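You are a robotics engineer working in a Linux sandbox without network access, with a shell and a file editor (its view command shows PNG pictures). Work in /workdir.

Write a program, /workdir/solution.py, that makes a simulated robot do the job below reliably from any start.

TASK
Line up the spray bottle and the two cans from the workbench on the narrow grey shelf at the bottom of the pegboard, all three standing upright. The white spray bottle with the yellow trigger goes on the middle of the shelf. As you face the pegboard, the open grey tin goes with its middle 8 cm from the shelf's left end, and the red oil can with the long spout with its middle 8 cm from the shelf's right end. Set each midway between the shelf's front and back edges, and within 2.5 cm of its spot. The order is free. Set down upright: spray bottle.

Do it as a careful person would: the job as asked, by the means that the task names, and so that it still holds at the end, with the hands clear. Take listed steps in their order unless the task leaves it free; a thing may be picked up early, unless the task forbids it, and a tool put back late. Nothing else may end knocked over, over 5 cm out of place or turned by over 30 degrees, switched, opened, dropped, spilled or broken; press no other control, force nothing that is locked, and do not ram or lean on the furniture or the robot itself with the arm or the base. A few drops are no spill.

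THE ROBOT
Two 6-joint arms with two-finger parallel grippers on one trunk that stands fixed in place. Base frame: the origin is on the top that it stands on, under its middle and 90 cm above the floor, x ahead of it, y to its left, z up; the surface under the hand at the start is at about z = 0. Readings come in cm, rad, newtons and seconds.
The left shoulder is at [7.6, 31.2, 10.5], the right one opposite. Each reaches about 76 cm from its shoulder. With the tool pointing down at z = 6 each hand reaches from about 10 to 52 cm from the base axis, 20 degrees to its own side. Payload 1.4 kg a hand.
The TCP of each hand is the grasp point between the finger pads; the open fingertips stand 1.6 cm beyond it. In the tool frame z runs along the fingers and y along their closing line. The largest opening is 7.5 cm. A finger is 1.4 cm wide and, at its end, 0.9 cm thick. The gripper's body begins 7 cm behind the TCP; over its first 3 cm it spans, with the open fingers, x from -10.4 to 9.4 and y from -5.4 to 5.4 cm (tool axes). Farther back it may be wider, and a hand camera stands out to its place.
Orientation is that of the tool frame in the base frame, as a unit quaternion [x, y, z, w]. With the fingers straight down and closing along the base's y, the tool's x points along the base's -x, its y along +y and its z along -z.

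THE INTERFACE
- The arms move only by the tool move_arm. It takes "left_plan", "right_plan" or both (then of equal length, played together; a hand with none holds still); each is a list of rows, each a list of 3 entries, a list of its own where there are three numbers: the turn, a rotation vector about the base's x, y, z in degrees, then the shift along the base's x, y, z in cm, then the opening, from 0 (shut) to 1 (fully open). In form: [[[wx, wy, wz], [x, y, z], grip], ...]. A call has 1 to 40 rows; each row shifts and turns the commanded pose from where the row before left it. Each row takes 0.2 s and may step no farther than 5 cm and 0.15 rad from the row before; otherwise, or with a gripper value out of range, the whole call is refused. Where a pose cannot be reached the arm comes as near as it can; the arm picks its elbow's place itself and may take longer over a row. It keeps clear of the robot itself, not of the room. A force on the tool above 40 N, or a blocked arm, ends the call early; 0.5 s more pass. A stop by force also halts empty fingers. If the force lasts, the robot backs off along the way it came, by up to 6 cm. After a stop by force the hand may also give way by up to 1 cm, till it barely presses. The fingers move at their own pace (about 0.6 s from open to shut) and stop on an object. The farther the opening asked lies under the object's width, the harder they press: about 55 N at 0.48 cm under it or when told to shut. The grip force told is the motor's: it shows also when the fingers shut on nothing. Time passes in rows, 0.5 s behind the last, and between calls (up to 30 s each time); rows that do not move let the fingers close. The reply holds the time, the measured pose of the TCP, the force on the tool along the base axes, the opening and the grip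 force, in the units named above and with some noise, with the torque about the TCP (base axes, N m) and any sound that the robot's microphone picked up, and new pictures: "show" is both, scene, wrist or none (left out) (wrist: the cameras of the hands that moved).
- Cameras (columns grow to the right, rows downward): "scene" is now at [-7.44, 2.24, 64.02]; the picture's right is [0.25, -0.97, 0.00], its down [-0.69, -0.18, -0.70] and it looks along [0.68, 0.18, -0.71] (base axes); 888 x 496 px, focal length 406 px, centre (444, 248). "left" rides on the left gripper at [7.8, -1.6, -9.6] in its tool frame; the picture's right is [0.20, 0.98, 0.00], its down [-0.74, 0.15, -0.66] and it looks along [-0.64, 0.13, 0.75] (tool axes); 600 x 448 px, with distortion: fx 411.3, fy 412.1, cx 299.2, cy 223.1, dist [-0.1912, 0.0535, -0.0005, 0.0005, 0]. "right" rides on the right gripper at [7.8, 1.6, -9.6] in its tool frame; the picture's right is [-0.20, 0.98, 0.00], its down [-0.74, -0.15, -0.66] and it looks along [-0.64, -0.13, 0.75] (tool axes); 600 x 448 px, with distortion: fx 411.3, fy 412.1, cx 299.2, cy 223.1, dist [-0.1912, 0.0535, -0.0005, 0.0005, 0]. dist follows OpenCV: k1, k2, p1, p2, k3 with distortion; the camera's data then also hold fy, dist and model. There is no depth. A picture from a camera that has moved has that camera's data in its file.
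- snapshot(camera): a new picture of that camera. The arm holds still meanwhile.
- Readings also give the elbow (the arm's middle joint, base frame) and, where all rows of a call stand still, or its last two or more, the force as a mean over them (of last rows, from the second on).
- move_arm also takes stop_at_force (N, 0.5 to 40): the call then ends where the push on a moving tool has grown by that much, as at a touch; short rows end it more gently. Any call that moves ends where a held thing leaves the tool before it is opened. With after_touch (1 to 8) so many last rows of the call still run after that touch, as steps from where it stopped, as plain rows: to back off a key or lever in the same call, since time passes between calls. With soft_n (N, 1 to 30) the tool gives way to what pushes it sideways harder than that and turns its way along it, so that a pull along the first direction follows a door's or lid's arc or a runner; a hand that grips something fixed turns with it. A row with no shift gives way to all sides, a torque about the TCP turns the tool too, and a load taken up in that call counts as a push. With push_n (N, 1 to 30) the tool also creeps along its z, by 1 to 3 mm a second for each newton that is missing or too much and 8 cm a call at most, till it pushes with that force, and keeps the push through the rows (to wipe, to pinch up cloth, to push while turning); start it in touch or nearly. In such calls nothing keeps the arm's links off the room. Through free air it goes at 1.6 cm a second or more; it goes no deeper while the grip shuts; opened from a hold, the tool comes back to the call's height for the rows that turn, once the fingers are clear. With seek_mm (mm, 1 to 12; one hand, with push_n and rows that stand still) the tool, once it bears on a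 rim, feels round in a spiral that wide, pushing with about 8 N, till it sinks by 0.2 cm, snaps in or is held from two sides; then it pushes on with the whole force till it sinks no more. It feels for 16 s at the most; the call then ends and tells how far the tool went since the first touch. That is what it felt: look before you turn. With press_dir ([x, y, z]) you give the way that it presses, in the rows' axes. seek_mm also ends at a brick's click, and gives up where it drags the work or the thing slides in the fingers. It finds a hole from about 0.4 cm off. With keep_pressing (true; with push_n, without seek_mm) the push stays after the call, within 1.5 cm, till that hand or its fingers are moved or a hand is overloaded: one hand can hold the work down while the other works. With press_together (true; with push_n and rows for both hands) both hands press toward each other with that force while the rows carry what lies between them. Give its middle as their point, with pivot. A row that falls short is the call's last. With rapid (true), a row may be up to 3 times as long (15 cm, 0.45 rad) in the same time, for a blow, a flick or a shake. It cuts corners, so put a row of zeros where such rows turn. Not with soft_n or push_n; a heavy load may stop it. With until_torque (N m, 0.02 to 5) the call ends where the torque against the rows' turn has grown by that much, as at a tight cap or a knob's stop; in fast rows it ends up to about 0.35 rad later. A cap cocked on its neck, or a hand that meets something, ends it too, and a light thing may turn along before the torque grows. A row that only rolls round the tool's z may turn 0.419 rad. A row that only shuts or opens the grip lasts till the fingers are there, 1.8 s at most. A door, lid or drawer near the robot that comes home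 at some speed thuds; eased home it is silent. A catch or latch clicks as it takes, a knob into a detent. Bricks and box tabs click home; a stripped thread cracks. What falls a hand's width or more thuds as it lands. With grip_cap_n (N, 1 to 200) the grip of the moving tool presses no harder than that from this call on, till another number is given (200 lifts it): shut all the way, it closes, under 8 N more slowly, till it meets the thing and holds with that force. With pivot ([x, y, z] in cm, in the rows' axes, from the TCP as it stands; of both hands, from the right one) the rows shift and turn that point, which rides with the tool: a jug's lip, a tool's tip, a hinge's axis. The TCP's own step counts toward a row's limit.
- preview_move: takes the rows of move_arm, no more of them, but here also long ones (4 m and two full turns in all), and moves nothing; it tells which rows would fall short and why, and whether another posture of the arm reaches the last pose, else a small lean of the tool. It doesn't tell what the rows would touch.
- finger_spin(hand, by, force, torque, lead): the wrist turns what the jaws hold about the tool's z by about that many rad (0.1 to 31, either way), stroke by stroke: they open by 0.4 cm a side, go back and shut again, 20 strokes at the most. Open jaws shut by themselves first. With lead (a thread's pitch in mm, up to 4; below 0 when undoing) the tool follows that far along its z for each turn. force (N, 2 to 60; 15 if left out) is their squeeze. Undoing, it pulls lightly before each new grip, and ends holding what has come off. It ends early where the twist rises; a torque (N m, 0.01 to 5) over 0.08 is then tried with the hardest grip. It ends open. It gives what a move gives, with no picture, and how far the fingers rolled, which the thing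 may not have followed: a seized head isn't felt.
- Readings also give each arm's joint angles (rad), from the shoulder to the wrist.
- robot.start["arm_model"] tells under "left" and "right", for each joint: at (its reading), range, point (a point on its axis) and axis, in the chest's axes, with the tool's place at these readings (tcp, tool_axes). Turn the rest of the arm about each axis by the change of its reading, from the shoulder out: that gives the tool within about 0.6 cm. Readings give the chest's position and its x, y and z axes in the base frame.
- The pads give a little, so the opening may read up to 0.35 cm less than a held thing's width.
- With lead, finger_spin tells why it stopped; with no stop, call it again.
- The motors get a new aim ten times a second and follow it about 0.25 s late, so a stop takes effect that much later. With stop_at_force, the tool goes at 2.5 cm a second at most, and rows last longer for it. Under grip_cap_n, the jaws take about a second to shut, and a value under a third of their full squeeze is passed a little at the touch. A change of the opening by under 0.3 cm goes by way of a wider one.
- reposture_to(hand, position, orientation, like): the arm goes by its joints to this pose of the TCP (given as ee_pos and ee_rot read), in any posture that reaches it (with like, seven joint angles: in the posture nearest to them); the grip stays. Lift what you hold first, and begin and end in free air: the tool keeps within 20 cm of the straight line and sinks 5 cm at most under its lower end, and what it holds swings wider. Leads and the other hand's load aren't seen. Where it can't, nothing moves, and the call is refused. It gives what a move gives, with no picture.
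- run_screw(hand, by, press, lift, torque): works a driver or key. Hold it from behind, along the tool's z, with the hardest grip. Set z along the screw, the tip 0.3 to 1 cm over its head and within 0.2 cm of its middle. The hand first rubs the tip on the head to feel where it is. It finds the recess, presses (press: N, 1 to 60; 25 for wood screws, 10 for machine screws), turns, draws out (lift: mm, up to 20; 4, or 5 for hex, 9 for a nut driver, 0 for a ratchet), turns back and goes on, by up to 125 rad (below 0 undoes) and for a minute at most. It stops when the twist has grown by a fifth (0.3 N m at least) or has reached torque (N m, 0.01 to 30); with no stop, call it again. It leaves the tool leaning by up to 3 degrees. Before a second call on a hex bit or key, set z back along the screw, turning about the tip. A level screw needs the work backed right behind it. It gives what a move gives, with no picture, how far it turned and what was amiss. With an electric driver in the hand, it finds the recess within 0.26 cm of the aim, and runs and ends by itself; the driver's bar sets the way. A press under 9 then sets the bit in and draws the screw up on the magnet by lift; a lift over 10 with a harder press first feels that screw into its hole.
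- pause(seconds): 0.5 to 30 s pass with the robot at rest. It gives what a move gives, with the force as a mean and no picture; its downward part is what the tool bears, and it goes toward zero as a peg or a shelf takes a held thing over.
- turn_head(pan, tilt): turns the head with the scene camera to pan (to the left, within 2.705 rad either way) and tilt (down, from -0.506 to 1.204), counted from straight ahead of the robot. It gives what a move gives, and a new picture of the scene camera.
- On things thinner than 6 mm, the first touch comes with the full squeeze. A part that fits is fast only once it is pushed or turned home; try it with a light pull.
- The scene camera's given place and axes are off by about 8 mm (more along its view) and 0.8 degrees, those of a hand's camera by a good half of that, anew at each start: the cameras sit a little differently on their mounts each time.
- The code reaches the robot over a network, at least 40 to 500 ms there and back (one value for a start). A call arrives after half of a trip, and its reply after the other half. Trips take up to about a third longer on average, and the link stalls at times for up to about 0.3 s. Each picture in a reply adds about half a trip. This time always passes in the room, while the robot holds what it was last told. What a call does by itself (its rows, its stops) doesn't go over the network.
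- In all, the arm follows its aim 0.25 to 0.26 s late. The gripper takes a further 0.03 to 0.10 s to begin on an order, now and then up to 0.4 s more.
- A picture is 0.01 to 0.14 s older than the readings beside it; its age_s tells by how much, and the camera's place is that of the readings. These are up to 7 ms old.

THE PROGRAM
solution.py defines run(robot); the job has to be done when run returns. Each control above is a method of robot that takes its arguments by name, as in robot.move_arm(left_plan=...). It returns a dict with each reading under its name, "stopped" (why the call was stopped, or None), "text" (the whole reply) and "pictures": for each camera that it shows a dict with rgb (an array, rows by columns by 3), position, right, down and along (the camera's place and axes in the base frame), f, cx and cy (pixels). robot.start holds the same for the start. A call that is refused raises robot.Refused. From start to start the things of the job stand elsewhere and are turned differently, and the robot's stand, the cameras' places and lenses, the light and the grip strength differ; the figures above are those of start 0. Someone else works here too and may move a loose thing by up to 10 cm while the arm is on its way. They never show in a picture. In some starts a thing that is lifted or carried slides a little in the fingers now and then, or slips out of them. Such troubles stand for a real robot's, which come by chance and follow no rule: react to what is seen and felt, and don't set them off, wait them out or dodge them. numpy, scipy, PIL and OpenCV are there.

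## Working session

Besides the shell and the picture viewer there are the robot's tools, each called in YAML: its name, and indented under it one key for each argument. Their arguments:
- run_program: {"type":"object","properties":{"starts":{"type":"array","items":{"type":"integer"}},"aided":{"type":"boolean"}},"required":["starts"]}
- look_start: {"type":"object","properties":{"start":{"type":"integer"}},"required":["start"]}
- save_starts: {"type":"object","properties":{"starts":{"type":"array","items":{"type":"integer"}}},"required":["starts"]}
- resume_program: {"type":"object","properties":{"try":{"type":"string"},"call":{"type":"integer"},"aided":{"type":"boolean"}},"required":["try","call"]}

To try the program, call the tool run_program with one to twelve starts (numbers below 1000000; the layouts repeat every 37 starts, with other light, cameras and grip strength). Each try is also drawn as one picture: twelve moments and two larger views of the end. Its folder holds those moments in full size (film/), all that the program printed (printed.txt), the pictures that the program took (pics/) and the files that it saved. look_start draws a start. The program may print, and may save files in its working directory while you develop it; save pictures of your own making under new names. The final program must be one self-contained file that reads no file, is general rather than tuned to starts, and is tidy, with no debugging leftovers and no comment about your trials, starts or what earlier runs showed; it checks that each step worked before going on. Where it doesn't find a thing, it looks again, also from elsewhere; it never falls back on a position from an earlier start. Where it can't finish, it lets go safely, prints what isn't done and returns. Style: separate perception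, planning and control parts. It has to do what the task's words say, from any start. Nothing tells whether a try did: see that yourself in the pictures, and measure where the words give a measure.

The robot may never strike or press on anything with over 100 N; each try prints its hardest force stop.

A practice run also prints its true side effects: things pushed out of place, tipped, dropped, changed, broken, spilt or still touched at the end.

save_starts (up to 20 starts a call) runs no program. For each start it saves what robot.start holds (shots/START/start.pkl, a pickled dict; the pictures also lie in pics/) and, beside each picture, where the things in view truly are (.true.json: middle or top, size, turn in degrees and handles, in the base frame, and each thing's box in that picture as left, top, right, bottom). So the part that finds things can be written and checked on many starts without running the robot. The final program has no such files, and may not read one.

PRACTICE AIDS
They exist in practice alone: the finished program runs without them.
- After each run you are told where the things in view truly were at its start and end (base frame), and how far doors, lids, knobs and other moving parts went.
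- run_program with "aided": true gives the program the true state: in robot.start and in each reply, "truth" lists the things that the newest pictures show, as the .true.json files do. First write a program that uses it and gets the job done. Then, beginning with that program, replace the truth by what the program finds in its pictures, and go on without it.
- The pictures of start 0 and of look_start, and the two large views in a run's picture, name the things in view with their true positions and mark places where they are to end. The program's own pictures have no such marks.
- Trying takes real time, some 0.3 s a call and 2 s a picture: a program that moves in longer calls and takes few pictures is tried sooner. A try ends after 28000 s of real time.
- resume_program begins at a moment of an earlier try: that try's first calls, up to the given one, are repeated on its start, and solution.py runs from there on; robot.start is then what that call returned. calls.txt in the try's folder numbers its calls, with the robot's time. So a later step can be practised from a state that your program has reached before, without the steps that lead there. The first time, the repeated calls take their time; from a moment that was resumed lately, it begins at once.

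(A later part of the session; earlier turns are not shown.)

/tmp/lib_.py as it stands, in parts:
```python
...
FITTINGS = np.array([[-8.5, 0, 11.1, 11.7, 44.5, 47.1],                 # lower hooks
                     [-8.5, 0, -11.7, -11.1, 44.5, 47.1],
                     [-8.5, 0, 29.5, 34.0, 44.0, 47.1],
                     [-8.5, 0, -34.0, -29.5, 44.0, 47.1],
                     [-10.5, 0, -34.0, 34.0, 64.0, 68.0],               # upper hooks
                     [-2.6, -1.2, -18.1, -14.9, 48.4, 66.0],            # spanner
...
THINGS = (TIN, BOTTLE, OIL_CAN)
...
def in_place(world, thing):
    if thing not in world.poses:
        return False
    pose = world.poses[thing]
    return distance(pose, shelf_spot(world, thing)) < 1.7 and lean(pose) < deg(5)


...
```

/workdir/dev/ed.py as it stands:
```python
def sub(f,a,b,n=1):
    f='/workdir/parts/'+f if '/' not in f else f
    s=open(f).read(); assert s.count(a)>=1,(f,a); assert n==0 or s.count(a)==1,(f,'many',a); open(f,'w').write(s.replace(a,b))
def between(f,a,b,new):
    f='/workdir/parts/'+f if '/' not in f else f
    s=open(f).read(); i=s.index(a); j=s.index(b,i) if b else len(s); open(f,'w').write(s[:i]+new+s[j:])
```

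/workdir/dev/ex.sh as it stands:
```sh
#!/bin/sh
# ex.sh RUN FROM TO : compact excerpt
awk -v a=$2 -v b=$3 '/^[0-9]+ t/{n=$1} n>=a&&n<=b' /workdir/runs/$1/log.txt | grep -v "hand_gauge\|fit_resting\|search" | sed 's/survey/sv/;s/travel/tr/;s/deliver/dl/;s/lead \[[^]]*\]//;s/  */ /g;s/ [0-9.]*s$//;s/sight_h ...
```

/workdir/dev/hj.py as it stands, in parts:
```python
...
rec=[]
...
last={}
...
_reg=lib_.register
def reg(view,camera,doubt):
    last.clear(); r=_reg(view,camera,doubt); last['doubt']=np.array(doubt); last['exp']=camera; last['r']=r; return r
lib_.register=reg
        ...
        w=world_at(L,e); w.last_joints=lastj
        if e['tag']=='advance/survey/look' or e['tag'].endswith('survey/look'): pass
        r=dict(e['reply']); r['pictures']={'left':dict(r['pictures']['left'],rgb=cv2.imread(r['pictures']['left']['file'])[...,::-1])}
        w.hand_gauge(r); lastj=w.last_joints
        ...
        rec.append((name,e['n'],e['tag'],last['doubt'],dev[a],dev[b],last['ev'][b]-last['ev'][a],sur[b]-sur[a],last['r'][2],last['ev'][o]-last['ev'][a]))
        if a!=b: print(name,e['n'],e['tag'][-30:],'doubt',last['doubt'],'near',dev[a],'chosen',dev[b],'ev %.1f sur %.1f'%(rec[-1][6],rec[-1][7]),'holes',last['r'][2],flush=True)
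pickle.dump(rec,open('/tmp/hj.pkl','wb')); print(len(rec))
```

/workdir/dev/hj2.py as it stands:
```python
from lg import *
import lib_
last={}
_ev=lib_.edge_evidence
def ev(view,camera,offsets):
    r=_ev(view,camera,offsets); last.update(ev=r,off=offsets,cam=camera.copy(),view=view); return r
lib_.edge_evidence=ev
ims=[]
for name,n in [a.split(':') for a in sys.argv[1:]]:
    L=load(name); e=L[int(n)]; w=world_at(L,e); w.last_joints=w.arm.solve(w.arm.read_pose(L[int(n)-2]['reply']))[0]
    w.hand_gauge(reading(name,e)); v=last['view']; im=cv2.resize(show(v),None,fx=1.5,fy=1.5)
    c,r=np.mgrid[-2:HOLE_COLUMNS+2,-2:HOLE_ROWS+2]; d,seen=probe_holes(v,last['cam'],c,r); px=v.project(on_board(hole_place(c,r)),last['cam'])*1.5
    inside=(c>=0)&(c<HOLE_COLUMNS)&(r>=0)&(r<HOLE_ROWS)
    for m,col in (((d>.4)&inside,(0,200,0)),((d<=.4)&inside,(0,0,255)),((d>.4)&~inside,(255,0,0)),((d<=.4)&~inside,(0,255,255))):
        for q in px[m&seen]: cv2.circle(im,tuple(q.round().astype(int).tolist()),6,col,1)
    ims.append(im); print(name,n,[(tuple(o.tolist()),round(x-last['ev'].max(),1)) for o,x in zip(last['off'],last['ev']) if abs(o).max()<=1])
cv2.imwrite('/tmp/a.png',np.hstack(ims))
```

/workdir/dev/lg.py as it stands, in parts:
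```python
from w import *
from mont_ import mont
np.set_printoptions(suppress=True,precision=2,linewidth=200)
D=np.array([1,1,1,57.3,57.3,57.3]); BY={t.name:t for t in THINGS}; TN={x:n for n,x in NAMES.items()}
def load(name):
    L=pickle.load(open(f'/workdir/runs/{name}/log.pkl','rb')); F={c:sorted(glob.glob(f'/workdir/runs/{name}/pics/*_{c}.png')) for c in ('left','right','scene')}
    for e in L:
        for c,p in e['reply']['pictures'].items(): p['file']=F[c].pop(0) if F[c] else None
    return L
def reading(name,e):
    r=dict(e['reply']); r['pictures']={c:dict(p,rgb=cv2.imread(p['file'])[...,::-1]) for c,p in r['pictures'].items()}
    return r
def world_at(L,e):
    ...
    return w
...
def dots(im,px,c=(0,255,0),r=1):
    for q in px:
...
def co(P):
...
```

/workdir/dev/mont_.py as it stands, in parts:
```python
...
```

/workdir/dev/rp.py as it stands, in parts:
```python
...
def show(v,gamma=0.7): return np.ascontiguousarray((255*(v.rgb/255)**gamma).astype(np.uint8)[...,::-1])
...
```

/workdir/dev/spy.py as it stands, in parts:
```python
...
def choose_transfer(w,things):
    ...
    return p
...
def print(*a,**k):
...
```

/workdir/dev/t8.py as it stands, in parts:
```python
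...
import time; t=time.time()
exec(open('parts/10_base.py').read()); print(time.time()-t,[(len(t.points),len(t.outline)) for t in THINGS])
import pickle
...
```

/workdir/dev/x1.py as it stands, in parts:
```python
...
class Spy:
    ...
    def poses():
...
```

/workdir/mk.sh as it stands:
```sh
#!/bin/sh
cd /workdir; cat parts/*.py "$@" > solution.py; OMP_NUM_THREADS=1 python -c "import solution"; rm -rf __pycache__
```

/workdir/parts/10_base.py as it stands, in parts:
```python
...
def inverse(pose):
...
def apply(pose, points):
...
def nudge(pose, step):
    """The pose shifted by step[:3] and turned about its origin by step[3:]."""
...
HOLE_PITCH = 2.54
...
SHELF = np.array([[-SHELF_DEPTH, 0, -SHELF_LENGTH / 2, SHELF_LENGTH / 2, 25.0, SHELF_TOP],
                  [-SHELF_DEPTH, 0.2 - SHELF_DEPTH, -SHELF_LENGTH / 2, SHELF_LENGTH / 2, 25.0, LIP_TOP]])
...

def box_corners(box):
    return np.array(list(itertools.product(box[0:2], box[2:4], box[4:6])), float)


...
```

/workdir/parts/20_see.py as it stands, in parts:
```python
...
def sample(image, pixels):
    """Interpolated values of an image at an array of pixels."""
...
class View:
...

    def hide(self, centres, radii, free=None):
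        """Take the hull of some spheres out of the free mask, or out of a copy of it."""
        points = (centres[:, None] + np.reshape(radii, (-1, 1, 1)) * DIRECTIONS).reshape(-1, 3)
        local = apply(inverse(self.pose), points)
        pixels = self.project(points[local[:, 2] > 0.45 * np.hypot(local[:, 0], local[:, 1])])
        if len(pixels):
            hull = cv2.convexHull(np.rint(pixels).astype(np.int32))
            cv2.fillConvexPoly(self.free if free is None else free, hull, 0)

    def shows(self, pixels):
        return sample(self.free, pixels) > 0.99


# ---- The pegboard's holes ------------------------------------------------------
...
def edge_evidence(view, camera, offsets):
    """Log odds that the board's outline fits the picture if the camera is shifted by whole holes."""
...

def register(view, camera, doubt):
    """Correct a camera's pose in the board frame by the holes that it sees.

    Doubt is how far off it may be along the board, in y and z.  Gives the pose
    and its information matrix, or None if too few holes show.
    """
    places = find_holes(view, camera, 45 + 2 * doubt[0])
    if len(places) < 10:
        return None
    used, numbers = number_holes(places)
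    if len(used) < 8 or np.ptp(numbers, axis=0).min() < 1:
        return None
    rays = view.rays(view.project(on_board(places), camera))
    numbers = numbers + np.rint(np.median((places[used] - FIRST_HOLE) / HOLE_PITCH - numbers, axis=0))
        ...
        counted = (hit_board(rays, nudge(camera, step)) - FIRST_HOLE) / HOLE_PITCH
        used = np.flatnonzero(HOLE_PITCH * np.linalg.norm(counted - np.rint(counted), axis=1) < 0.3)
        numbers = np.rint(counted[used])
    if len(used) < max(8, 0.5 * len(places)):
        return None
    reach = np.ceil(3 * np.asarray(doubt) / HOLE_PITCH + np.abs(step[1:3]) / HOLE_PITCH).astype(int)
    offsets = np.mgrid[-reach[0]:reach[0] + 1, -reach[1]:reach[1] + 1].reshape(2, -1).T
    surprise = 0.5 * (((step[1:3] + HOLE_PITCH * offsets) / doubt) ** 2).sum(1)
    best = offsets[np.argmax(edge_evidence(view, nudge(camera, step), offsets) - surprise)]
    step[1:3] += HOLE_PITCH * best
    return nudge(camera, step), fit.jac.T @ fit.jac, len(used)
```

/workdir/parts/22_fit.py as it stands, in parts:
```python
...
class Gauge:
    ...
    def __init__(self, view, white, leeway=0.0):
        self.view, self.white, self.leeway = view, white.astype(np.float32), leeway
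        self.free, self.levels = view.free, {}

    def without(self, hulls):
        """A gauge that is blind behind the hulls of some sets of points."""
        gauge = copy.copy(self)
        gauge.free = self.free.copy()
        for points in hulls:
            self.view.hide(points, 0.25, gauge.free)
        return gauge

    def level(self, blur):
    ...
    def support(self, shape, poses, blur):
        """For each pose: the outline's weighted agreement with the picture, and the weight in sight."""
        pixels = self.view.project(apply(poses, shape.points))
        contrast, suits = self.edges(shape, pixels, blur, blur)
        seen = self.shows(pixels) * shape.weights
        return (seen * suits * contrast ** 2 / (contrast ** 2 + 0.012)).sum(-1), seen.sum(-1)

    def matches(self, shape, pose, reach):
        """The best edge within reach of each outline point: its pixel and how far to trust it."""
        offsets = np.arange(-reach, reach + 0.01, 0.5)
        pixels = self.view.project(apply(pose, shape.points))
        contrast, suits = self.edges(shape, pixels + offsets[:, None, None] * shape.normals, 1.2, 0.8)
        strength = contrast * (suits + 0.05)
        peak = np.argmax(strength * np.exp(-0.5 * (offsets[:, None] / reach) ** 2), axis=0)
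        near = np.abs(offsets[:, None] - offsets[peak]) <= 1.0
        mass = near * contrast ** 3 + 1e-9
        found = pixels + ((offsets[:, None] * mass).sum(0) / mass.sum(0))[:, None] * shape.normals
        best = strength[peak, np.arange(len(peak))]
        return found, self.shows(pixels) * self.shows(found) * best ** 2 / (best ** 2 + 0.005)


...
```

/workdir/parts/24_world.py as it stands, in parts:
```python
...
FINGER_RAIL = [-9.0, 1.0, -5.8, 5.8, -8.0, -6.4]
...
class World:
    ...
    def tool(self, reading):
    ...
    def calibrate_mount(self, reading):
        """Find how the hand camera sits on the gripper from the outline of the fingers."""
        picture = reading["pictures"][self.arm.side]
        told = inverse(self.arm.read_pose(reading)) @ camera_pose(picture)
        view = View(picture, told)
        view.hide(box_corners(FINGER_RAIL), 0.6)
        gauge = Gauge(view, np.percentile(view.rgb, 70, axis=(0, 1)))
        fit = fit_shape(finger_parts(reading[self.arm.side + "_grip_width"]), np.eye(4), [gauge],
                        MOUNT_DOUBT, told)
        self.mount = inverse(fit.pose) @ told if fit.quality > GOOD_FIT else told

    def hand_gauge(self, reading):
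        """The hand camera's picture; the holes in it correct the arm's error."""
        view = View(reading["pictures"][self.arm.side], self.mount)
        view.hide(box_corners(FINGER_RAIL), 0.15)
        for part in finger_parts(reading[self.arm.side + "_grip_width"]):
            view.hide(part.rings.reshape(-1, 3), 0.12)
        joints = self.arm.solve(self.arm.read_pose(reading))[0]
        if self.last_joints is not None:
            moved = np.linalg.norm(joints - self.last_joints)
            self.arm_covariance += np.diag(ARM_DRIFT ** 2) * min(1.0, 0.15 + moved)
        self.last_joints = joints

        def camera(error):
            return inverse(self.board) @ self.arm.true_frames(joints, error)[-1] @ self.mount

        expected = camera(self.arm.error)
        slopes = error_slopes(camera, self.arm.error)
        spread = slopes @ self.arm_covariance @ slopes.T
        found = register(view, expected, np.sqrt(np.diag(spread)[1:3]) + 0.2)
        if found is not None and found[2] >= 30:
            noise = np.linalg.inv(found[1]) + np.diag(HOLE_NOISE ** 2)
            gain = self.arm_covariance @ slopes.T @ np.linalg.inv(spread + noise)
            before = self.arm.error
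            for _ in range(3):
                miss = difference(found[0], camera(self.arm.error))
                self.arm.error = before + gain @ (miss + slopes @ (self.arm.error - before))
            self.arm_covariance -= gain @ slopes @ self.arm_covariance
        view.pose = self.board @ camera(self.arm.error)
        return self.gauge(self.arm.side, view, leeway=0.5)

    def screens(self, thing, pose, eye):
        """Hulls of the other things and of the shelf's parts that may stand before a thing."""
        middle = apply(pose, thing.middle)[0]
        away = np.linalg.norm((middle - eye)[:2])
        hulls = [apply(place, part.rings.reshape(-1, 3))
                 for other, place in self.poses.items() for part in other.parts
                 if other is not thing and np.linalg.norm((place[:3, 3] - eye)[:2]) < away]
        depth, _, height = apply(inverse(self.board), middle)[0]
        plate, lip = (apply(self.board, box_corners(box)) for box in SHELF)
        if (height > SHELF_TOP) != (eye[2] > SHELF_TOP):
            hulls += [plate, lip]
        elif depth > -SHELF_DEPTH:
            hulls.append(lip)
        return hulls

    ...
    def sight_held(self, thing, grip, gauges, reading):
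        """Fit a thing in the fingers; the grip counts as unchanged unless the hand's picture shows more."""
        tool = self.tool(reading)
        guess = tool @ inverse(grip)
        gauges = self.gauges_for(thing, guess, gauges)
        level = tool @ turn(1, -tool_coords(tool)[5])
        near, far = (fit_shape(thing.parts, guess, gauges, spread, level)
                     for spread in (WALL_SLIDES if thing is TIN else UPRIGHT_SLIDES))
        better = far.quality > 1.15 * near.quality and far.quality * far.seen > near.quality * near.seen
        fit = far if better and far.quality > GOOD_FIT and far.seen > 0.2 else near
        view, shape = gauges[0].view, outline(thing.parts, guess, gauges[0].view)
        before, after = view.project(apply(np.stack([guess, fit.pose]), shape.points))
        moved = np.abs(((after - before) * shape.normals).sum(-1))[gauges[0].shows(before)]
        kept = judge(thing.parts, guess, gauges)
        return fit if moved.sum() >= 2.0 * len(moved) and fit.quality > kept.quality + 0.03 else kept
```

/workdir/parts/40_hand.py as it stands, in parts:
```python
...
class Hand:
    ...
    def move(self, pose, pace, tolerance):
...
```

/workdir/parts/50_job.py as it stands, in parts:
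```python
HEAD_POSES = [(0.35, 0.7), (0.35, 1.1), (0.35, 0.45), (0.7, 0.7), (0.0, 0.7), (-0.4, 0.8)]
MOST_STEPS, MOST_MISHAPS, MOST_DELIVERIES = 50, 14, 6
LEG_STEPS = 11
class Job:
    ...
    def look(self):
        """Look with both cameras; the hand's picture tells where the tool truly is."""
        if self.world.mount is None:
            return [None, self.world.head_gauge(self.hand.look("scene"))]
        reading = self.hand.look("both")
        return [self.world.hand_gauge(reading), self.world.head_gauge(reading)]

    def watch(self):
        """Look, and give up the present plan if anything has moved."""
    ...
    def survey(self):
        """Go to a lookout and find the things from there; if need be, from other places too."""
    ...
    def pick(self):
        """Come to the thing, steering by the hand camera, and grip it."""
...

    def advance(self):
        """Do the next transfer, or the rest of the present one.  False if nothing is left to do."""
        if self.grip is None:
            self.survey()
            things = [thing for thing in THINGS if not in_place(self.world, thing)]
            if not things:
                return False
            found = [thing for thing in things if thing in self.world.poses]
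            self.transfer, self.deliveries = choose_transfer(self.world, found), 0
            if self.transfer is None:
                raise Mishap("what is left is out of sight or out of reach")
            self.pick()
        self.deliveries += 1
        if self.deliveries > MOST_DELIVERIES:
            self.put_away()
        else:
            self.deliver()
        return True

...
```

```bash
cd /workdir/dev; cat > /tmp/e.py <<'EOF'
from ed import *
B,S,F,Wd,J=['/workdir/parts/'+n for n in ('10_base.py','20_see.py','22_fit.py','24_world.py','50_job.py')]
sub(B,'''def box_corners(box):
    return np.array(list(itertools.product(box[0:2], box[2:4], box[4:6])), float)
''','''def box_points(box, count=2):
    """The corners of a box's cross-section at some places along y."""
    return np.array(list(itertools.product(box[0:2], np.linspace(*box[2:4], count), box[4:6])), float)
''')
sub(S,'''    def hide(self, centres, radii, free=None):
        """Take the hull of some spheres out of the free mask, or out of a copy of it."""''','''    def hide(self, centres, radii):
        """Take the hull of some spheres out of the free mask."""''')
sub(S,'''            hull = cv2.convexHull(np.rint(pixels).astype(np.int32))
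            cv2.fillConvexPoly(self.free if free is None else free, hull, 0)
''','''            cv2.fillConvexPoly(self.free, cv2.convexHull(np.rint(pixels).astype(np.int32)), 0)

    def without(self, hulls, margin):
        """A copy of the view that is blind behind the hulls of some sets of points."""
        view = copy.copy(self)
        view.free = self.free.copy()
        for points in hulls:
            view.hide(points, margin)
        return view
''')
sub(S,'''def register(view, camera, doubt):
    """Correct a camera's pose in the board frame by the holes that it sees.

    Doubt is how far off it may be along the board, in y and z.  Gives the pose
    and its information matrix, or None if too few holes show.
''','''def register(view, camera, doubt, clutter=()):
    """Correct a camera's pose in the board frame by the holes that it sees.

    Doubt is how far off it may be along the board, in y and z.  Holes that are
    missing behind the clutter's hulls do not count as the board's edge.  Gives
    the pose, its information matrix and the count of holes, or None if too few show.
''')
sub(S,'''    best = offsets[np.argmax(edge_evidence(view, nudge(camera, step), offsets) - surprise)]
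    step[1:3] += HOLE_PITCH * best
''','''    evidence = edge_evidence(view.without(clutter, 1.0), nudge(camera, step), offsets)
    step[1:3] += HOLE_PITCH * offsets[np.argmax(evidence - surprise)]
''')
sub(F,'''        self.free, self.levels = view.free, {}

    def without(self, hulls):
        """A gauge that is blind behind the hulls of some sets of points."""
        gauge = copy.copy(self)
        gauge.free = self.free.copy()
        for points in hulls:
            self.view.hide(points, 0.25, gauge.free)
        return gauge
''','''        self.levels = {}

    def without(self, hulls):
        gauge = copy.copy(self)
        gauge.view = self.view.without(hulls, 0.25)
        return gauge
''')
sub(F,'''    def shows(self, pixels):
        return sample(self.free, pixels) > 0.99

''','')
sub(F,'seen = self.shows(pixels) * shape.weights','seen = self.view.shows(pixels) * shape.weights')
sub(F,'return found, self.shows(pixels) * self.shows(found) * best','return found, self.view.shows(pixels) * self.view.shows(found) * best')
sub(Wd,'[gauges[0].shows(before)]','[view.shows(before)]')
s=open(Wd).read().replace('box_corners(FINGER_RAIL)','box_points(FINGER_RAIL)'); open(Wd,'w').write(s)
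sub(Wd,'''        found = register(view, expected, np.sqrt(np.diag(spread)[1:3]) + 0.2)
''','''        view.pose = self.board @ expected
        clutter = self.shelf_hulls() + [hull for thing in self.poses for hull in self.hulls(thing)]
        found = register(view, expected, np.sqrt(np.diag(spread)[1:3]) + 0.2, clutter)
''')
sub(Wd,'''    def screens(self, thing, pose, eye):''','''    def hulls(self, thing):
        return [apply(self.poses[thing], part.rings.reshape(-1, 3)) for part in thing.parts]

    def shelf_hulls(self):
        return [apply(self.board, box_points(box, 13)) for box in SHELF]

    def screens(self, thing, pose, eye):''')
sub(Wd,'''        hulls = [apply(place, part.rings.reshape(-1, 3))
                 for other, place in self.poses.items() for part in other.parts
                 if other is not thing and np.linalg.norm((place[:3, 3] - eye)[:2]) < away]
''','''        hulls = [hull for other, place in self.poses.items() for hull in self.hulls(other)
                 if other is not thing and np.linalg.norm((place[:3, 3] - eye)[:2]) < away]
''')
sub(Wd,'''        plate, lip = (apply(self.board, box_corners(box)) for box in SHELF)
''','''        plate, lip = self.shelf_hulls()
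''')
sub(J,'''        reading = self.hand.look("both")
''','''        reading = self.hand.look("both")
        if self.grip is not None:
            self.world.poses[self.transfer.thing] = self.hand.pose @ inverse(self.grip)
''')
EOF
cat ed.py; PYTHONPATH=.:$PYTHONPATH python /tmp/e.py; grep -n "box_corners\|\.free\|\.shows" /workdir/parts/*.py
python - <<'EOF'
s=open('/workdir/dev/hj.py').read()
s=s.replace('def reg(view,camera,doubt):\n    last.clear(); r=_reg(view,camera,doubt)','def reg(view,camera,doubt,*a):\n    last.clear(); r=_reg(view,camera,doubt,*a)')
s=s.replace("        if e['tag']=='advance/survey/look' or e['tag'].endswith('survey/look'): pass\n","        if e['grip'] is not None: w.poses[BY[e['thing']]]=w.tool(e['reply'])@inverse(e['grip'])\n")
s=s.replace("        if a!=b: print(","        sc=np.sort(last['ev']-sur)[::-1]; mg=sc[0]-sc[1]; rec[-1]+=(mg,)\n        if a!=b or mg<3: print('mg %.1f'%mg,")
open('/workdir/dev/hj.py','w').write(s)
EOF
OMP_NUM_THREADS=1 PYTHONPATH=.:$PYTHONPATH timeout 560 python hj.py '031_*' '028_*' 2>&1 | cut -c1-200 | head -80
```

```text
def sub(f,a,b,n=1):
    f='/workdir/parts/'+f if '/' not in f else f
    s=open(f).read(); assert s.count(a)>=1,(f,a); assert n==0 or s.count(a)==1,(f,'many',a); open(f,'w').write(s.replace(a,b))
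def between(f,a,b,new):
    f='/workdir/parts/'+f if '/' not in f else f
    s=open(f).read(); i=s.index(a); j=s.index(b,i) if b else len(s); open(f,'w').write(s[:i]+new+s[j:])
/workdir/parts/20_see.py:32:        self.free = np.zeros(self.rgb.shape[:2], np.float32)
/workdir/parts/20_see.py:33:        self.free[2:-2, 2:-2] = 1
/workdir/parts/20_see.py:59:            cv2.fillConvexPoly(self.free, cv2.convexHull(np.rint(pixels).astype(np.int32)), 0)
/workdir/parts/20_see.py:64:        view.free = self.free.copy()
/workdir/parts/20_see.py:70:        return sample(self.free, pixels) > 0.99
/workdir/parts/20_see.py:92:    darkest = (smooth == cv2.erode(smooth, np.ones((7, 7)))) & view.shows(pixels)
/workdir/parts/20_see.py:100:           & view.shows(pixels[around]).all(1))
/workdir/parts/20_see.py:139:    return np.clip(depth / 0.12, 0, 1), view.shows(pixels).all(-1)
/workdir/parts/22_fit.py:20:    values = sample(view.rgb, pixels)[seen & (dots > 0.7) & view.shows(pixels)]
/workdir/parts/22_fit.py:130:        seen = self.view.shows(pixels) * shape.weights
/workdir/parts/22_fit.py:144:        return found, self.view.shows(pixels) * self.view.shows(found) * best ** 2 / (best ** 2 + 0.005)
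/workdir/parts/24_world.py:253:        moved = np.abs(((after - before) * shape.normals).sum(-1))[view.shows(before)]
mg 17.3 028_start130 7 advance/survey/look doubt [1.86 0.91] near [ 1.13 -0.27] chosen [-1.41 -0.27] ev 23.4 sur 0.1 holes 84
mg 1.0 028_start138 130 ance/deliver/travel/watch/look doubt [0.98 0.89] near [0.02 0.09] chosen [0.02 0.09] ev 0.0 sur 0.0 holes 104
mg 2.9 031_start141 556 ance/deliver/travel/watch/look doubt [0.47 0.55] near [-1.02 -0.42] chosen [-1.02 -0.42] ev 0.0 sur 0.0 holes 37
mg 16.1 031_start142 7 advance/survey/look doubt [1.8 0.9] near [-0.86  0.08] chosen [1.68 0.08] ev 17.7 sur 0.3 holes 98
mg 15.8 031_start145 9 advance/survey/look doubt [1.8  0.91] near [-1.2   0.04] chosen [1.34 0.04] ev 17.9 sur 0.1 holes 113
mg 8.6 031_start147 7 advance/survey/look doubt [1.8  0.92] near [-0.99  0.39] chosen [1.55 0.39] ev 20.3 sur 0.2 holes 82
mg 15.1 031_start147 23 advance/pick doubt [0.49 0.45] near [-1.16  1.25] chosen [1.38 1.25] ev 18.5 sur 1.2 holes 195
mg 2.7 031_start148 41 advance/deliver/look doubt [0.56 0.54] near [-0.04  0.05] chosen [-0.04  0.05] ev 0.0 sur 0.0 holes 107
mg 14.1 031_start149 7 advance/survey/look doubt [1.8 0.9] near [ 1.26 -0.2 ] chosen [-1.28 -0.2 ] ev 21.6 sur 0.0 holes 82
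mg 16.7 031_start152 7 advance/survey/look doubt [1.84 0.9 ] near [ 0.27 -0.38] chosen [-2.27 -0.38] ev 21.6 sur 0.8 holes 88
1487
```

```bash
cd /workdir/dev; sed -i "s/    w.hand_gauge(reading(name,e)); v=last/    if e['grip'] is not None: w.poses[BY[e['thing']]]=w.tool(e['reply'])@inverse(e['grip'])\n    w.hand_gauge(reading(name,e)); v=last/; s/round(x-last\['ev'\].max(),1)/round(float(x-last['ev'].max()),1)/" hj2.py; OMP_NUM_THREADS=1 PYTHONPATH=.:$PYTHONPATH python hj2.py 028_start138:130 031_start148:41
```

```text
028_start138 130 [((-1, -1), -20.2), ((-1, 0), -11.2), ((-1, 1), -14.4), ((0, -1), -13.6), ((0, 0), -4.6), ((0, 1), -7.8), ((1, -1), -11.2), ((1, 0), -2.2), ((1, 1), -5.4)]
031_start148 41 [((-1, -1), -12.4), ((-1, 0), -12.4), ((-1, 1), -12.4), ((0, -1), -7.1), ((0, 0), -7.1), ((0, 1), -7.1), ((1, -1), -0.0), ((1, 0), 0.0), ((1, 1), -0.0)]
```

View /tmp/a.png

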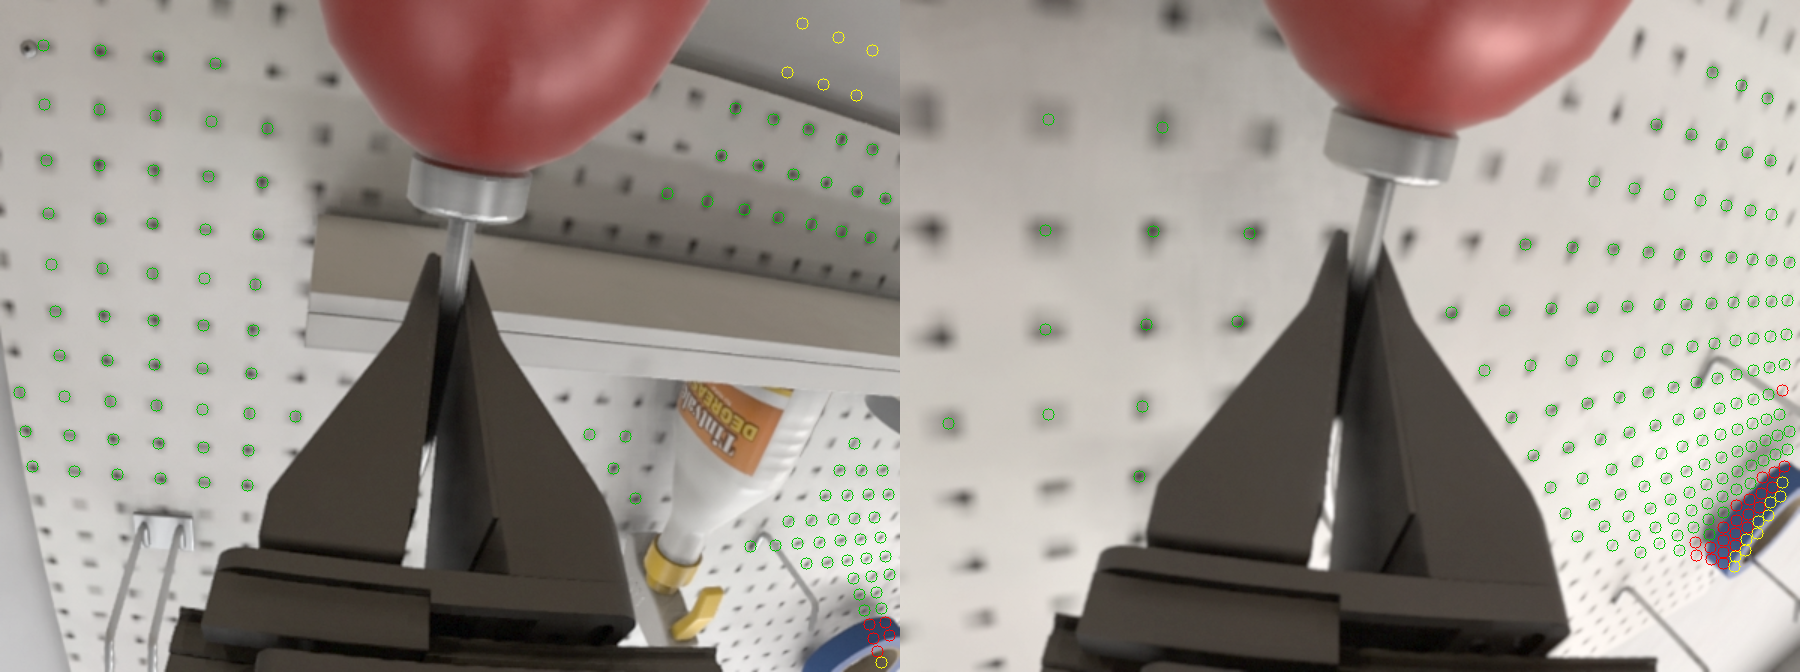

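```bash
cd /workdir/dev; cat > /tmp/e.py <<'EOF'
from ed import *
Wd='24_world.py'
sub(Wd,'''        clutter = self.shelf_hulls() + [hull for thing in self.poses for hull in self.hulls(thing)]
''','''        clutter = sum(map(self.hulls, self.poses), self.box_hulls(SHELF) + self.box_hulls(FITTINGS))
''')
sub(Wd,'''    def shelf_hulls(self):
        return [apply(self.board, box_points(box, 13)) for box in SHELF]
''','''    def box_hulls(self, boxes):
        return [apply(self.board, box_points(box, 13)) for box in boxes]
''')
sub(Wd,'self.shelf_hulls()','self.box_hulls(SHELF)')
EOF
PYTHONPATH=.:$PYTHONPATH python /tmp/e.py; sed -i 's/mg<3/mg<4/' hj.py; OMP_NUM_THREADS=1 PYTHONPATH=.:$PYTHONPATH timeout 560 python hj.py '031_*' '028_*' 2>&1 | cut -c1-200 | head -80
```

```text
mg 17.3 028_start130 7 advance/survey/look doubt [1.86 0.91] near [ 1.13 -0.27] chosen [-1.41 -0.27] ev 23.4 sur 0.1 holes 84
mg 3.4 028_start138 130 ance/deliver/travel/watch/look doubt [0.98 0.89] near [0.02 0.09] chosen [0.02 0.09] ev 0.0 sur 0.0 holes 104
mg 3.7 031_start141 554 ance/deliver/travel/watch/look doubt [0.65 0.88] near [0.16 0.14] chosen [0.16 0.14] ev 0.0 sur 0.0 holes 32
mg 2.9 031_start141 556 ance/deliver/travel/watch/look doubt [0.47 0.55] near [-1.02 -0.42] chosen [-1.02 -0.42] ev 0.0 sur 0.0 holes 37
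mg 13.9 031_start142 7 advance/survey/look doubt [1.8 0.9] near [-0.86  0.08] chosen [1.68 0.08] ev 14.2 sur 0.3 holes 98
mg 14.3 031_start145 9 advance/survey/look doubt [1.8  0.91] near [-1.2   0.04] chosen [1.34 0.04] ev 14.3 sur 0.1 holes 113
mg 8.6 031_start147 7 advance/survey/look doubt [1.8  0.92] near [-0.99  0.39] chosen [1.55 0.39] ev 16.7 sur 0.2 holes 82
mg 5.6 031_start147 23 advance/pick doubt [0.49 0.45] near [-1.16  1.25] chosen [1.38 1.25] ev 16.2 sur 1.2 holes 195
mg 3.4 031_start147 104 ance/deliver/travel/watch/look doubt [0.89 0.73] near [-0.23  0.28] chosen [-0.23  0.28] ev 0.0 sur 0.0 holes 62
mg 13.9 031_start149 7 advance/survey/look doubt [1.8 0.9] near [ 1.26 -0.2 ] chosen [-1.28 -0.2 ] ev 18.0 sur 0.0 holes 82
mg 16.7 031_start152 7 advance/survey/look doubt [1.84 0.9 ] near [ 0.27 -0.38] chosen [-2.27 -0.38] ev 19.8 sur 0.8 holes 88
1487
```

```bash
cd /workdir/dev; python sm.py 031 | cut -c1-700; ./ex.sh 031_start147 128 143
```

```text
# 031_start141 t2628 n 848 gre [ -21.7  -15.7 -115.7] spr [-0.2  0.2  0.1] oil [0.3 0.1 0.1]
    7:gre z5 p36 <24 ] stopped in row 9 (left hand): the held thing> [24 Looking again: a move ended early (stopped] [25 grey tin is not in the fingers.] [28 grey tin is not where it was thought to be] 42:oil z12 p5 104:spr z20 p45 STG 157:spr z14 p-4 [168 hand camera does not show the spray bottle] 191:spr z14 p-0 [205 hand camera does not show the spray bottle] 231:spr z14 p-4 [242 hand camera does not show the spray bottle] 265:spr z14 p-10 [276 hand camera does not show the spray bottle] 299:spr z14 p-0 [313 hand camera does not show the spray bottle] 336:spr z14 p-0 [347 hand camera does not show the spray bottle] 370:spr z14 p-10 [381 hand camera does not show the spray bottle] 404:spr
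# 031_start142 t407 n 182 gre [-0.3 -0.2  0. ] spr [-0.9  0.1  0.1] oil [0.5 0.3 0.1]
    7:spr z14 p-0 56:oil z10 p15 <81 ]  heard: thud> [82 Looking again: a move ended early (stopped] [83 oil can is not in the fingers.] [86 oil can is not where it was thought to be.] 90:oil z10 p20 136:gre z5 p27
# 031_start143 t382 n 157 gre [0.2 0.  0. ] spr [-0.7  0.   0.1] oil [ 0.2 -0.1  0.1]
    7:spr z14 p-7 63:gre z5 p33 108:oil z10 p10
# 031_start144 t357 n 179 gre [-0.4 -0.1  0. ] spr [-0.5  0.3  0.1] oil [0.3 0.  0.1]
    7:spr z14 p-7 54:gre z5 p36 <76 ] stopped in row 11 (left hand): the held thin> [76 Looking again: a move ended early (stopped] [77 grey tin is not in the fingers.] [80 grey tin is not where it was thought to be] 84:gre z5 p36 127:oil z10 p10
# 031_start145 t612 n 231 gre [ 0.2 -0.3  0. ] spr [-0.3  0.2  0.1] oil [0.5 0.2 0.1]
    9:oil z10 p15 56:spr z20 p45 STG [75 Looking again: a move ended early (stopped] [76 spray bottle is not in the fingers.] 80:spr z20 p45 STG [117 grey tin is not where it was thought to be] 133:spr z14 p-7 176:gre z5 p27
# 031_start146 t575 n 236 gre [0.3 0.  0. ] spr [-0.7 -0.1  0.1] oil [0.3 0.1 0.1]
    7:spr z14 p-4 53:gre z5 p33 [91 grey tin cannot be set down as it is held.] <93 left hand out of reach, approached as far as t> <104 ] stopped in row 10 (left hand): the held thin> [104 Looking again: a move ended early (stopped] [105 grey tin is not in the fingers.] [108 grey tin is not where it was thought to be] 110:gre z5 p33 [132 Looking again: a move ended early (stopped] [133 grey tin is not in the fingers.] [136 grey tin is not where it was thought to be] 138:gre z5 p33 185:oil z10 p10
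# 031_start147 t377 n 196 gre [-0.4 -0.3  0. ] spr [-0.8 -0.2  0.1] oil [ 0.3 -0.1  0.1]
    7:spr z14 p-0 56:gre z5 p33 [76 Looking again: a move ended early (stopped] [77 grey tin is not in the fingers.] 82:gre z5 p33 131:oil z10 p5 [140 hand camera does not show the oil can.] 148:oil z10 p5
# 031_start148 t405 n 194 gre [ 0.3 -0.1  0. ] spr [-0.6 -0.1  0.1] oil [0.3 0.1 0.1]
    7:oil z10 p15 59:gre z5 p27 104:spr z20 p45 STG 144:spr z14 p-4
# 031_start149 t295 n 143 gre [ 0.1 -0.1  0. ] spr [-0.9  0.1  0.1] oil [0.3 0.  0.1]
    7:gre z5 p33 47:spr z14 p-0 93:oil z10 p5
# 031_start150 t532 n 239 gre [ 0.2 -0.1  0. ] spr [-0.5  0.   0.1] oil [ 0.1 -0.2  0.1]
    7:gre z5 p33 [30 grey tin has slid in the fingers.] 50:gre z5 p33 96:oil z10 p5 147:spr z20 p45 STG 185:spr z14 p-4
# 031_start151 t522 n 233 gre [ 0.1 -0.1  0. ] spr [-0.5  0.   0.1] oil [-0.5 -0.4  0.1]
    7:oil z10 p10 56:gre z5 p27 [77 Looking again: a move ended early (stopped] [78 grey tin is not in the fingers.] [80 grey tin is not where it was thought to be] 85:gre z5 p30 [94 grey tin is not where it was thought to be] 100:gre z5 p30 145:spr z20 p45 STG 183:spr z14 p-7
# 031_start152 t309 n 151 gre [0. 0. 0.] spr [-0.4  0.   0.1] oil [0.1 0.  0.1]
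    7:spr z14 p-4 53:gre z5 p33 99:oil z10 p10
128 t253 advance/sv/tr rows 7 [33.1 49.3 33.9 24.6 0.3 37.4] w 3.16 F [ 2. -0. 0.] 
129 130 t256 advance/sv/tr rows 7 [24.5 48.5 33.1 35.2 -0. 41.7] w 3.16 F [1. 0. 3.] 
131 == transfer oil can cost 22 [ 44.5 11.7 10.5 -25.4 0. 5. ] -> [47.1 15.9 36.3 30.3 0. 5. ]
132 t259 advance/pick rows 2 [24.2 48.5 33. 35.1 0.1 41.9] w 6.45 F [2. 0. 2.] 
133 t262 advance/pick/tr rows 9 [28.3 39.3 27. 18.5 0.2 32.6] w 6.45 F [1. 1. 2.] 
134 135 t266 advance/pick/tr rows 9 [31.9 31. 21.7 4. 0.3 23.5] w 6.45 F [1. 1. 1.] 
136 137 t270 advance/pick/tr rows 9 [ 35.4 22.8 16.3 -10.4 0. 14.5] w 6.45 F [0. 0. 0.] 
138 139 t274 advance/pick/tr rows 9 [ 39.1 14.5 11. -25.2 -0.1 5.3] w 6.45 F [-1. 1. 2.] 
140  sight oil q0.43 s0.34 err [ 0.16 -0.13 -0.15] tilt 0.3/0 yaw 59 true [45.3, 11.8, 9.4]
!! Looking again: the hand camera does not show the oil can.
141 t278 advance/sv/tr rows 9 [35.2 23.6 16.9 -9.2 0.2 14.8] w 6.45 F [-0. -1. -2.] 
142 143 t281 advance/sv/tr rows 9 [31.6 31.8 22.3 6. -0.2 23.8] w 6.45 F [ 0. -1. -2.] 
```

```bash
cd /workdir/dev; ./ex.sh 031_start141 7 30; cat > /tmp/t.py <<'EOF'
from lg import *
import re
for d in sorted(glob.glob('/workdir/runs/02[3-9]_*')+glob.glob('/workdir/runs/03*')):
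    name=d.split('/')[-1]
    try: L=pickle.load(open(d+'/log.pkl','rb'))
    except Exception: continue
    for k,e in enumerate(L):
        if e['reply'].get('stopped') and 'held thing' in e['reply']['stopped']:
            w=world_at(L,e); th=BY[e['thing']]; P=inverse(w.board)@w.tool(e['reply'])@inverse(e['grip'])
            t=None
            for f in L[k+1:k+30]:
                x=f['truth'].get(TN[th])
                if x and x['n']>e['n']: t=x; break
            c=None if t is None else apply(inverse(w.board),np.array(t['centre']))[0].round(0)
            print(name,e['n'],th.name[:3],e['tag'][8:30],'at',P[:3,3].round(0),'->',c,t and t['tilt'])
EOF
OMP_NUM_THREADS=1 PYTHONPATH=.:$PYTHONPATH python /tmp/t.py
```

```text
7 == transfer grey tin cost 17 [33.6 40.7 4.8 -0. 0. 36. ] -> [45.9 52.1 30.6 15.1 0. 36. ]
8 t20 advance/pick rows 2 [22. 48.3 32.5 35.6 2.1 43.3] w 4.18 F [ 0. -0. -1.] 
9 t23 advance/pick/tr rows 8 [23.5 47. 23.9 19.3 0.9 39. ] w 4.18 F [-0. 1. 1.] 
10 11 t28 advance/pick/tr rows 8 [26.8 45.2 15.4 7. 0.6 36.1] w 4.18 F [-1. 1. 3.] 
12 13 t32 advance/pick/tr rows 7 [28.7 40.6 8.4 -0.7 -0.2 36.1] w 4.18 F [-1. 1. 1.] 
14  sight gre q0.85 s0.68 err [-0.13 0.13 -0.12] tilt 0.6/0 yaw 98 true [34.4, 36.6, 3.0]
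15 t35 advance/pick rows 4 [28.6 40.8 8.2 -0.3 -0.2 36.6] w 4.18 F [-2. -1. -1.] 
16 t37 advance/pick rows 7 [30.9 40.7 6.5 -0.6 -0.2 36.8] w 4.18 F [-2. -0. 1.] 
17  sight gre q0.76 s0.62 err [-0.18 0.13 -0.13] tilt 0.5/0 yaw 98 true [34.4, 36.6, 3.0]
18 t41 advance/pick rows 7 [33.2 40.7 4.6 -0.7 0. 36.8] w 4.18 F [-1. 1. 1.] 
19  sight gre q0.72 s0.48 err [-0.24 0.21 -0.1 ] tilt 0.2/0 yaw 98 true [34.4, 36.6, 3.0]
20 t43 advance/pick rows 2 [33.3 40.6 4.6 -0.5 -0.1 36.5] w 0.97 F [-3. -0. 1.] 
21  H gre q0.70 s0.39 err [-0.27 0.18 -0. ] tilt 1.6/1 yaw 98 true [34.5, 36.7, 3.0] ng1 grip [ 0. -0.3 -0.2 0.3 2. -0.5]
22 t47 advance/pick rows 7 [33.2 40.8 6.9 -0.3 0.1 36.9] w 0.99 F [ 1. -0. -4.] 
23  H gre q0.80 s0.39 err [-0.22 0.38 -0.02] tilt 1.1/0 yaw 98 true [34.4, 36.7, 5.3] ng1 grip [ 0. -0.3 -0.2 0.3 2. -0.5]
24 t52 advance/dl/tr rows 9 [33. 39. 16.2 10.9 0.6 36.3] w 0.02 F [-0. -1. 0.] stopped in row 9 (left hand): the held thing left the tool; the command
!! Looking again: a move ended early (stopped in row 9 (left hand): the held thing left the tool; the commanded pose is now the measured one).
25 !! Looking again: the grey tin is not in the fingers.
26 t56 advance/sv/rise rows 11 [33.2 38.9 26.7 11.2 0.8 35.9] w 0.02 F [ 0. -0. -1.] 
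27 t58 advance/sv/tr rows 7 [28.9 43.7 29.8 23.5 0.5 38.6] w 0.02 F [-0. -1. -2.] 
28 !! Looking again: the grey tin is not where it was thought to be.
29 t63 advance/sv/tr rows 7 [24.5 48.5 32.9 35.9 -0. 41.6] w 0.02 F [ 0. -1. -3.] 
30 
023_start15 115 gre deliver/travel at [-15.   6.   8.] -> [-14.   9.   3.] 0
024_start12 118 oil deliver/travel/watch/l at [-22. -25.  11.] -> [-22. -26.   9.] 0
026_start111 121 spr deliver/travel at [-14.  -1.  33.] -> [-14. -23.   2.] 95
026_start120 169 oil deliver/travel at [-14. -16.  29.] -> [-11. -17.   9.] 0
027_start127 82 oil deliver/travel/watch/l at [-18. -25.  17.] -> [-26. -28.   9.] 0
027_start128 105 gre deliver/travel at [-19.   5.   9.] -> [-15.   6.   3.] 0
027_start130 43 oil deliver/travel at [-15. -16.  30.] -> [-25. -18.   9.] 0
028_start139 28 gre deliver/travel at [-21.   4.  23.] -> [-21.   4.   3.] 0
031_start141 24 gre deliver/travel at [-18.   3.  12.] -> None None
031_start142 82 oil deliver/travel/watch/l at [-16. -21.  15.] -> [-16. -25.   9.] 0
031_start144 76 gre deliver/travel at [-25.  -0.  15.] -> [-25.   1.   3.] 0
031_start145 75 spr deliver/travel at [-28.   1.   5.] -> [-34.  -3.  11.] 0
031_start146 104 gre deliver/travel at [-19.   4.  13.] -> [-29.   1.   3.] 0
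031_start146 132 gre deliver/travel at [-26.   4.   8.] -> [-27.   2.   3.] 0
031_start147 76 gre deliver/look at [-23.  10.   3.] -> [-22.   9.   3.] 0
031_start151 77 gre deliver/travel at [-11.   6.   3.] -> [-6.  4.  3.] 0
```

```bash
cd /workdir/dev; cat > /tmp/e.py <<'EOF'
from ed import *
J='50_job.py'
sub(J,'MOST_STEPS, MOST_MISHAPS, MOST_DELIVERIES = 50, 14, 6','MOST_STEPS, MOST_MISHAPS, MOST_DELIVERIES, MOST_SEARCHES = 50, 14, 6, 3')
between(J,'    def advance(self):','        self.deliveries += 1','''    def next_transfer(self):
        """Look over the things and choose what to move.  None if nothing is left that can be done."""
        for _ in range(MOST_SEARCHES):
            self.survey()
            things = [thing for thing in THINGS if not in_place(self.world, thing)]
            transfer = choose_transfer(self.world, [thing for thing in things if thing in self.world.poses])
            if transfer is not None or not things:
                return transfer
            print("Looking again: what is left is out of sight or out of reach.")
        return None

    def advance(self):
        """Do the next transfer, or the rest of the present one.  False if there is none."""
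        if self.grip is None:
            self.transfer, self.deliveries = self.next_transfer(), 0
            if self.transfer is None:
                return False
            self.pick()
''')
EOF
PYTHONPATH=.:$PYTHONPATH python /tmp/e.py; cd ..; ./mk.sh dev/spy.py; awk 'length>112' parts/*.py
```

```text
(no output)
```

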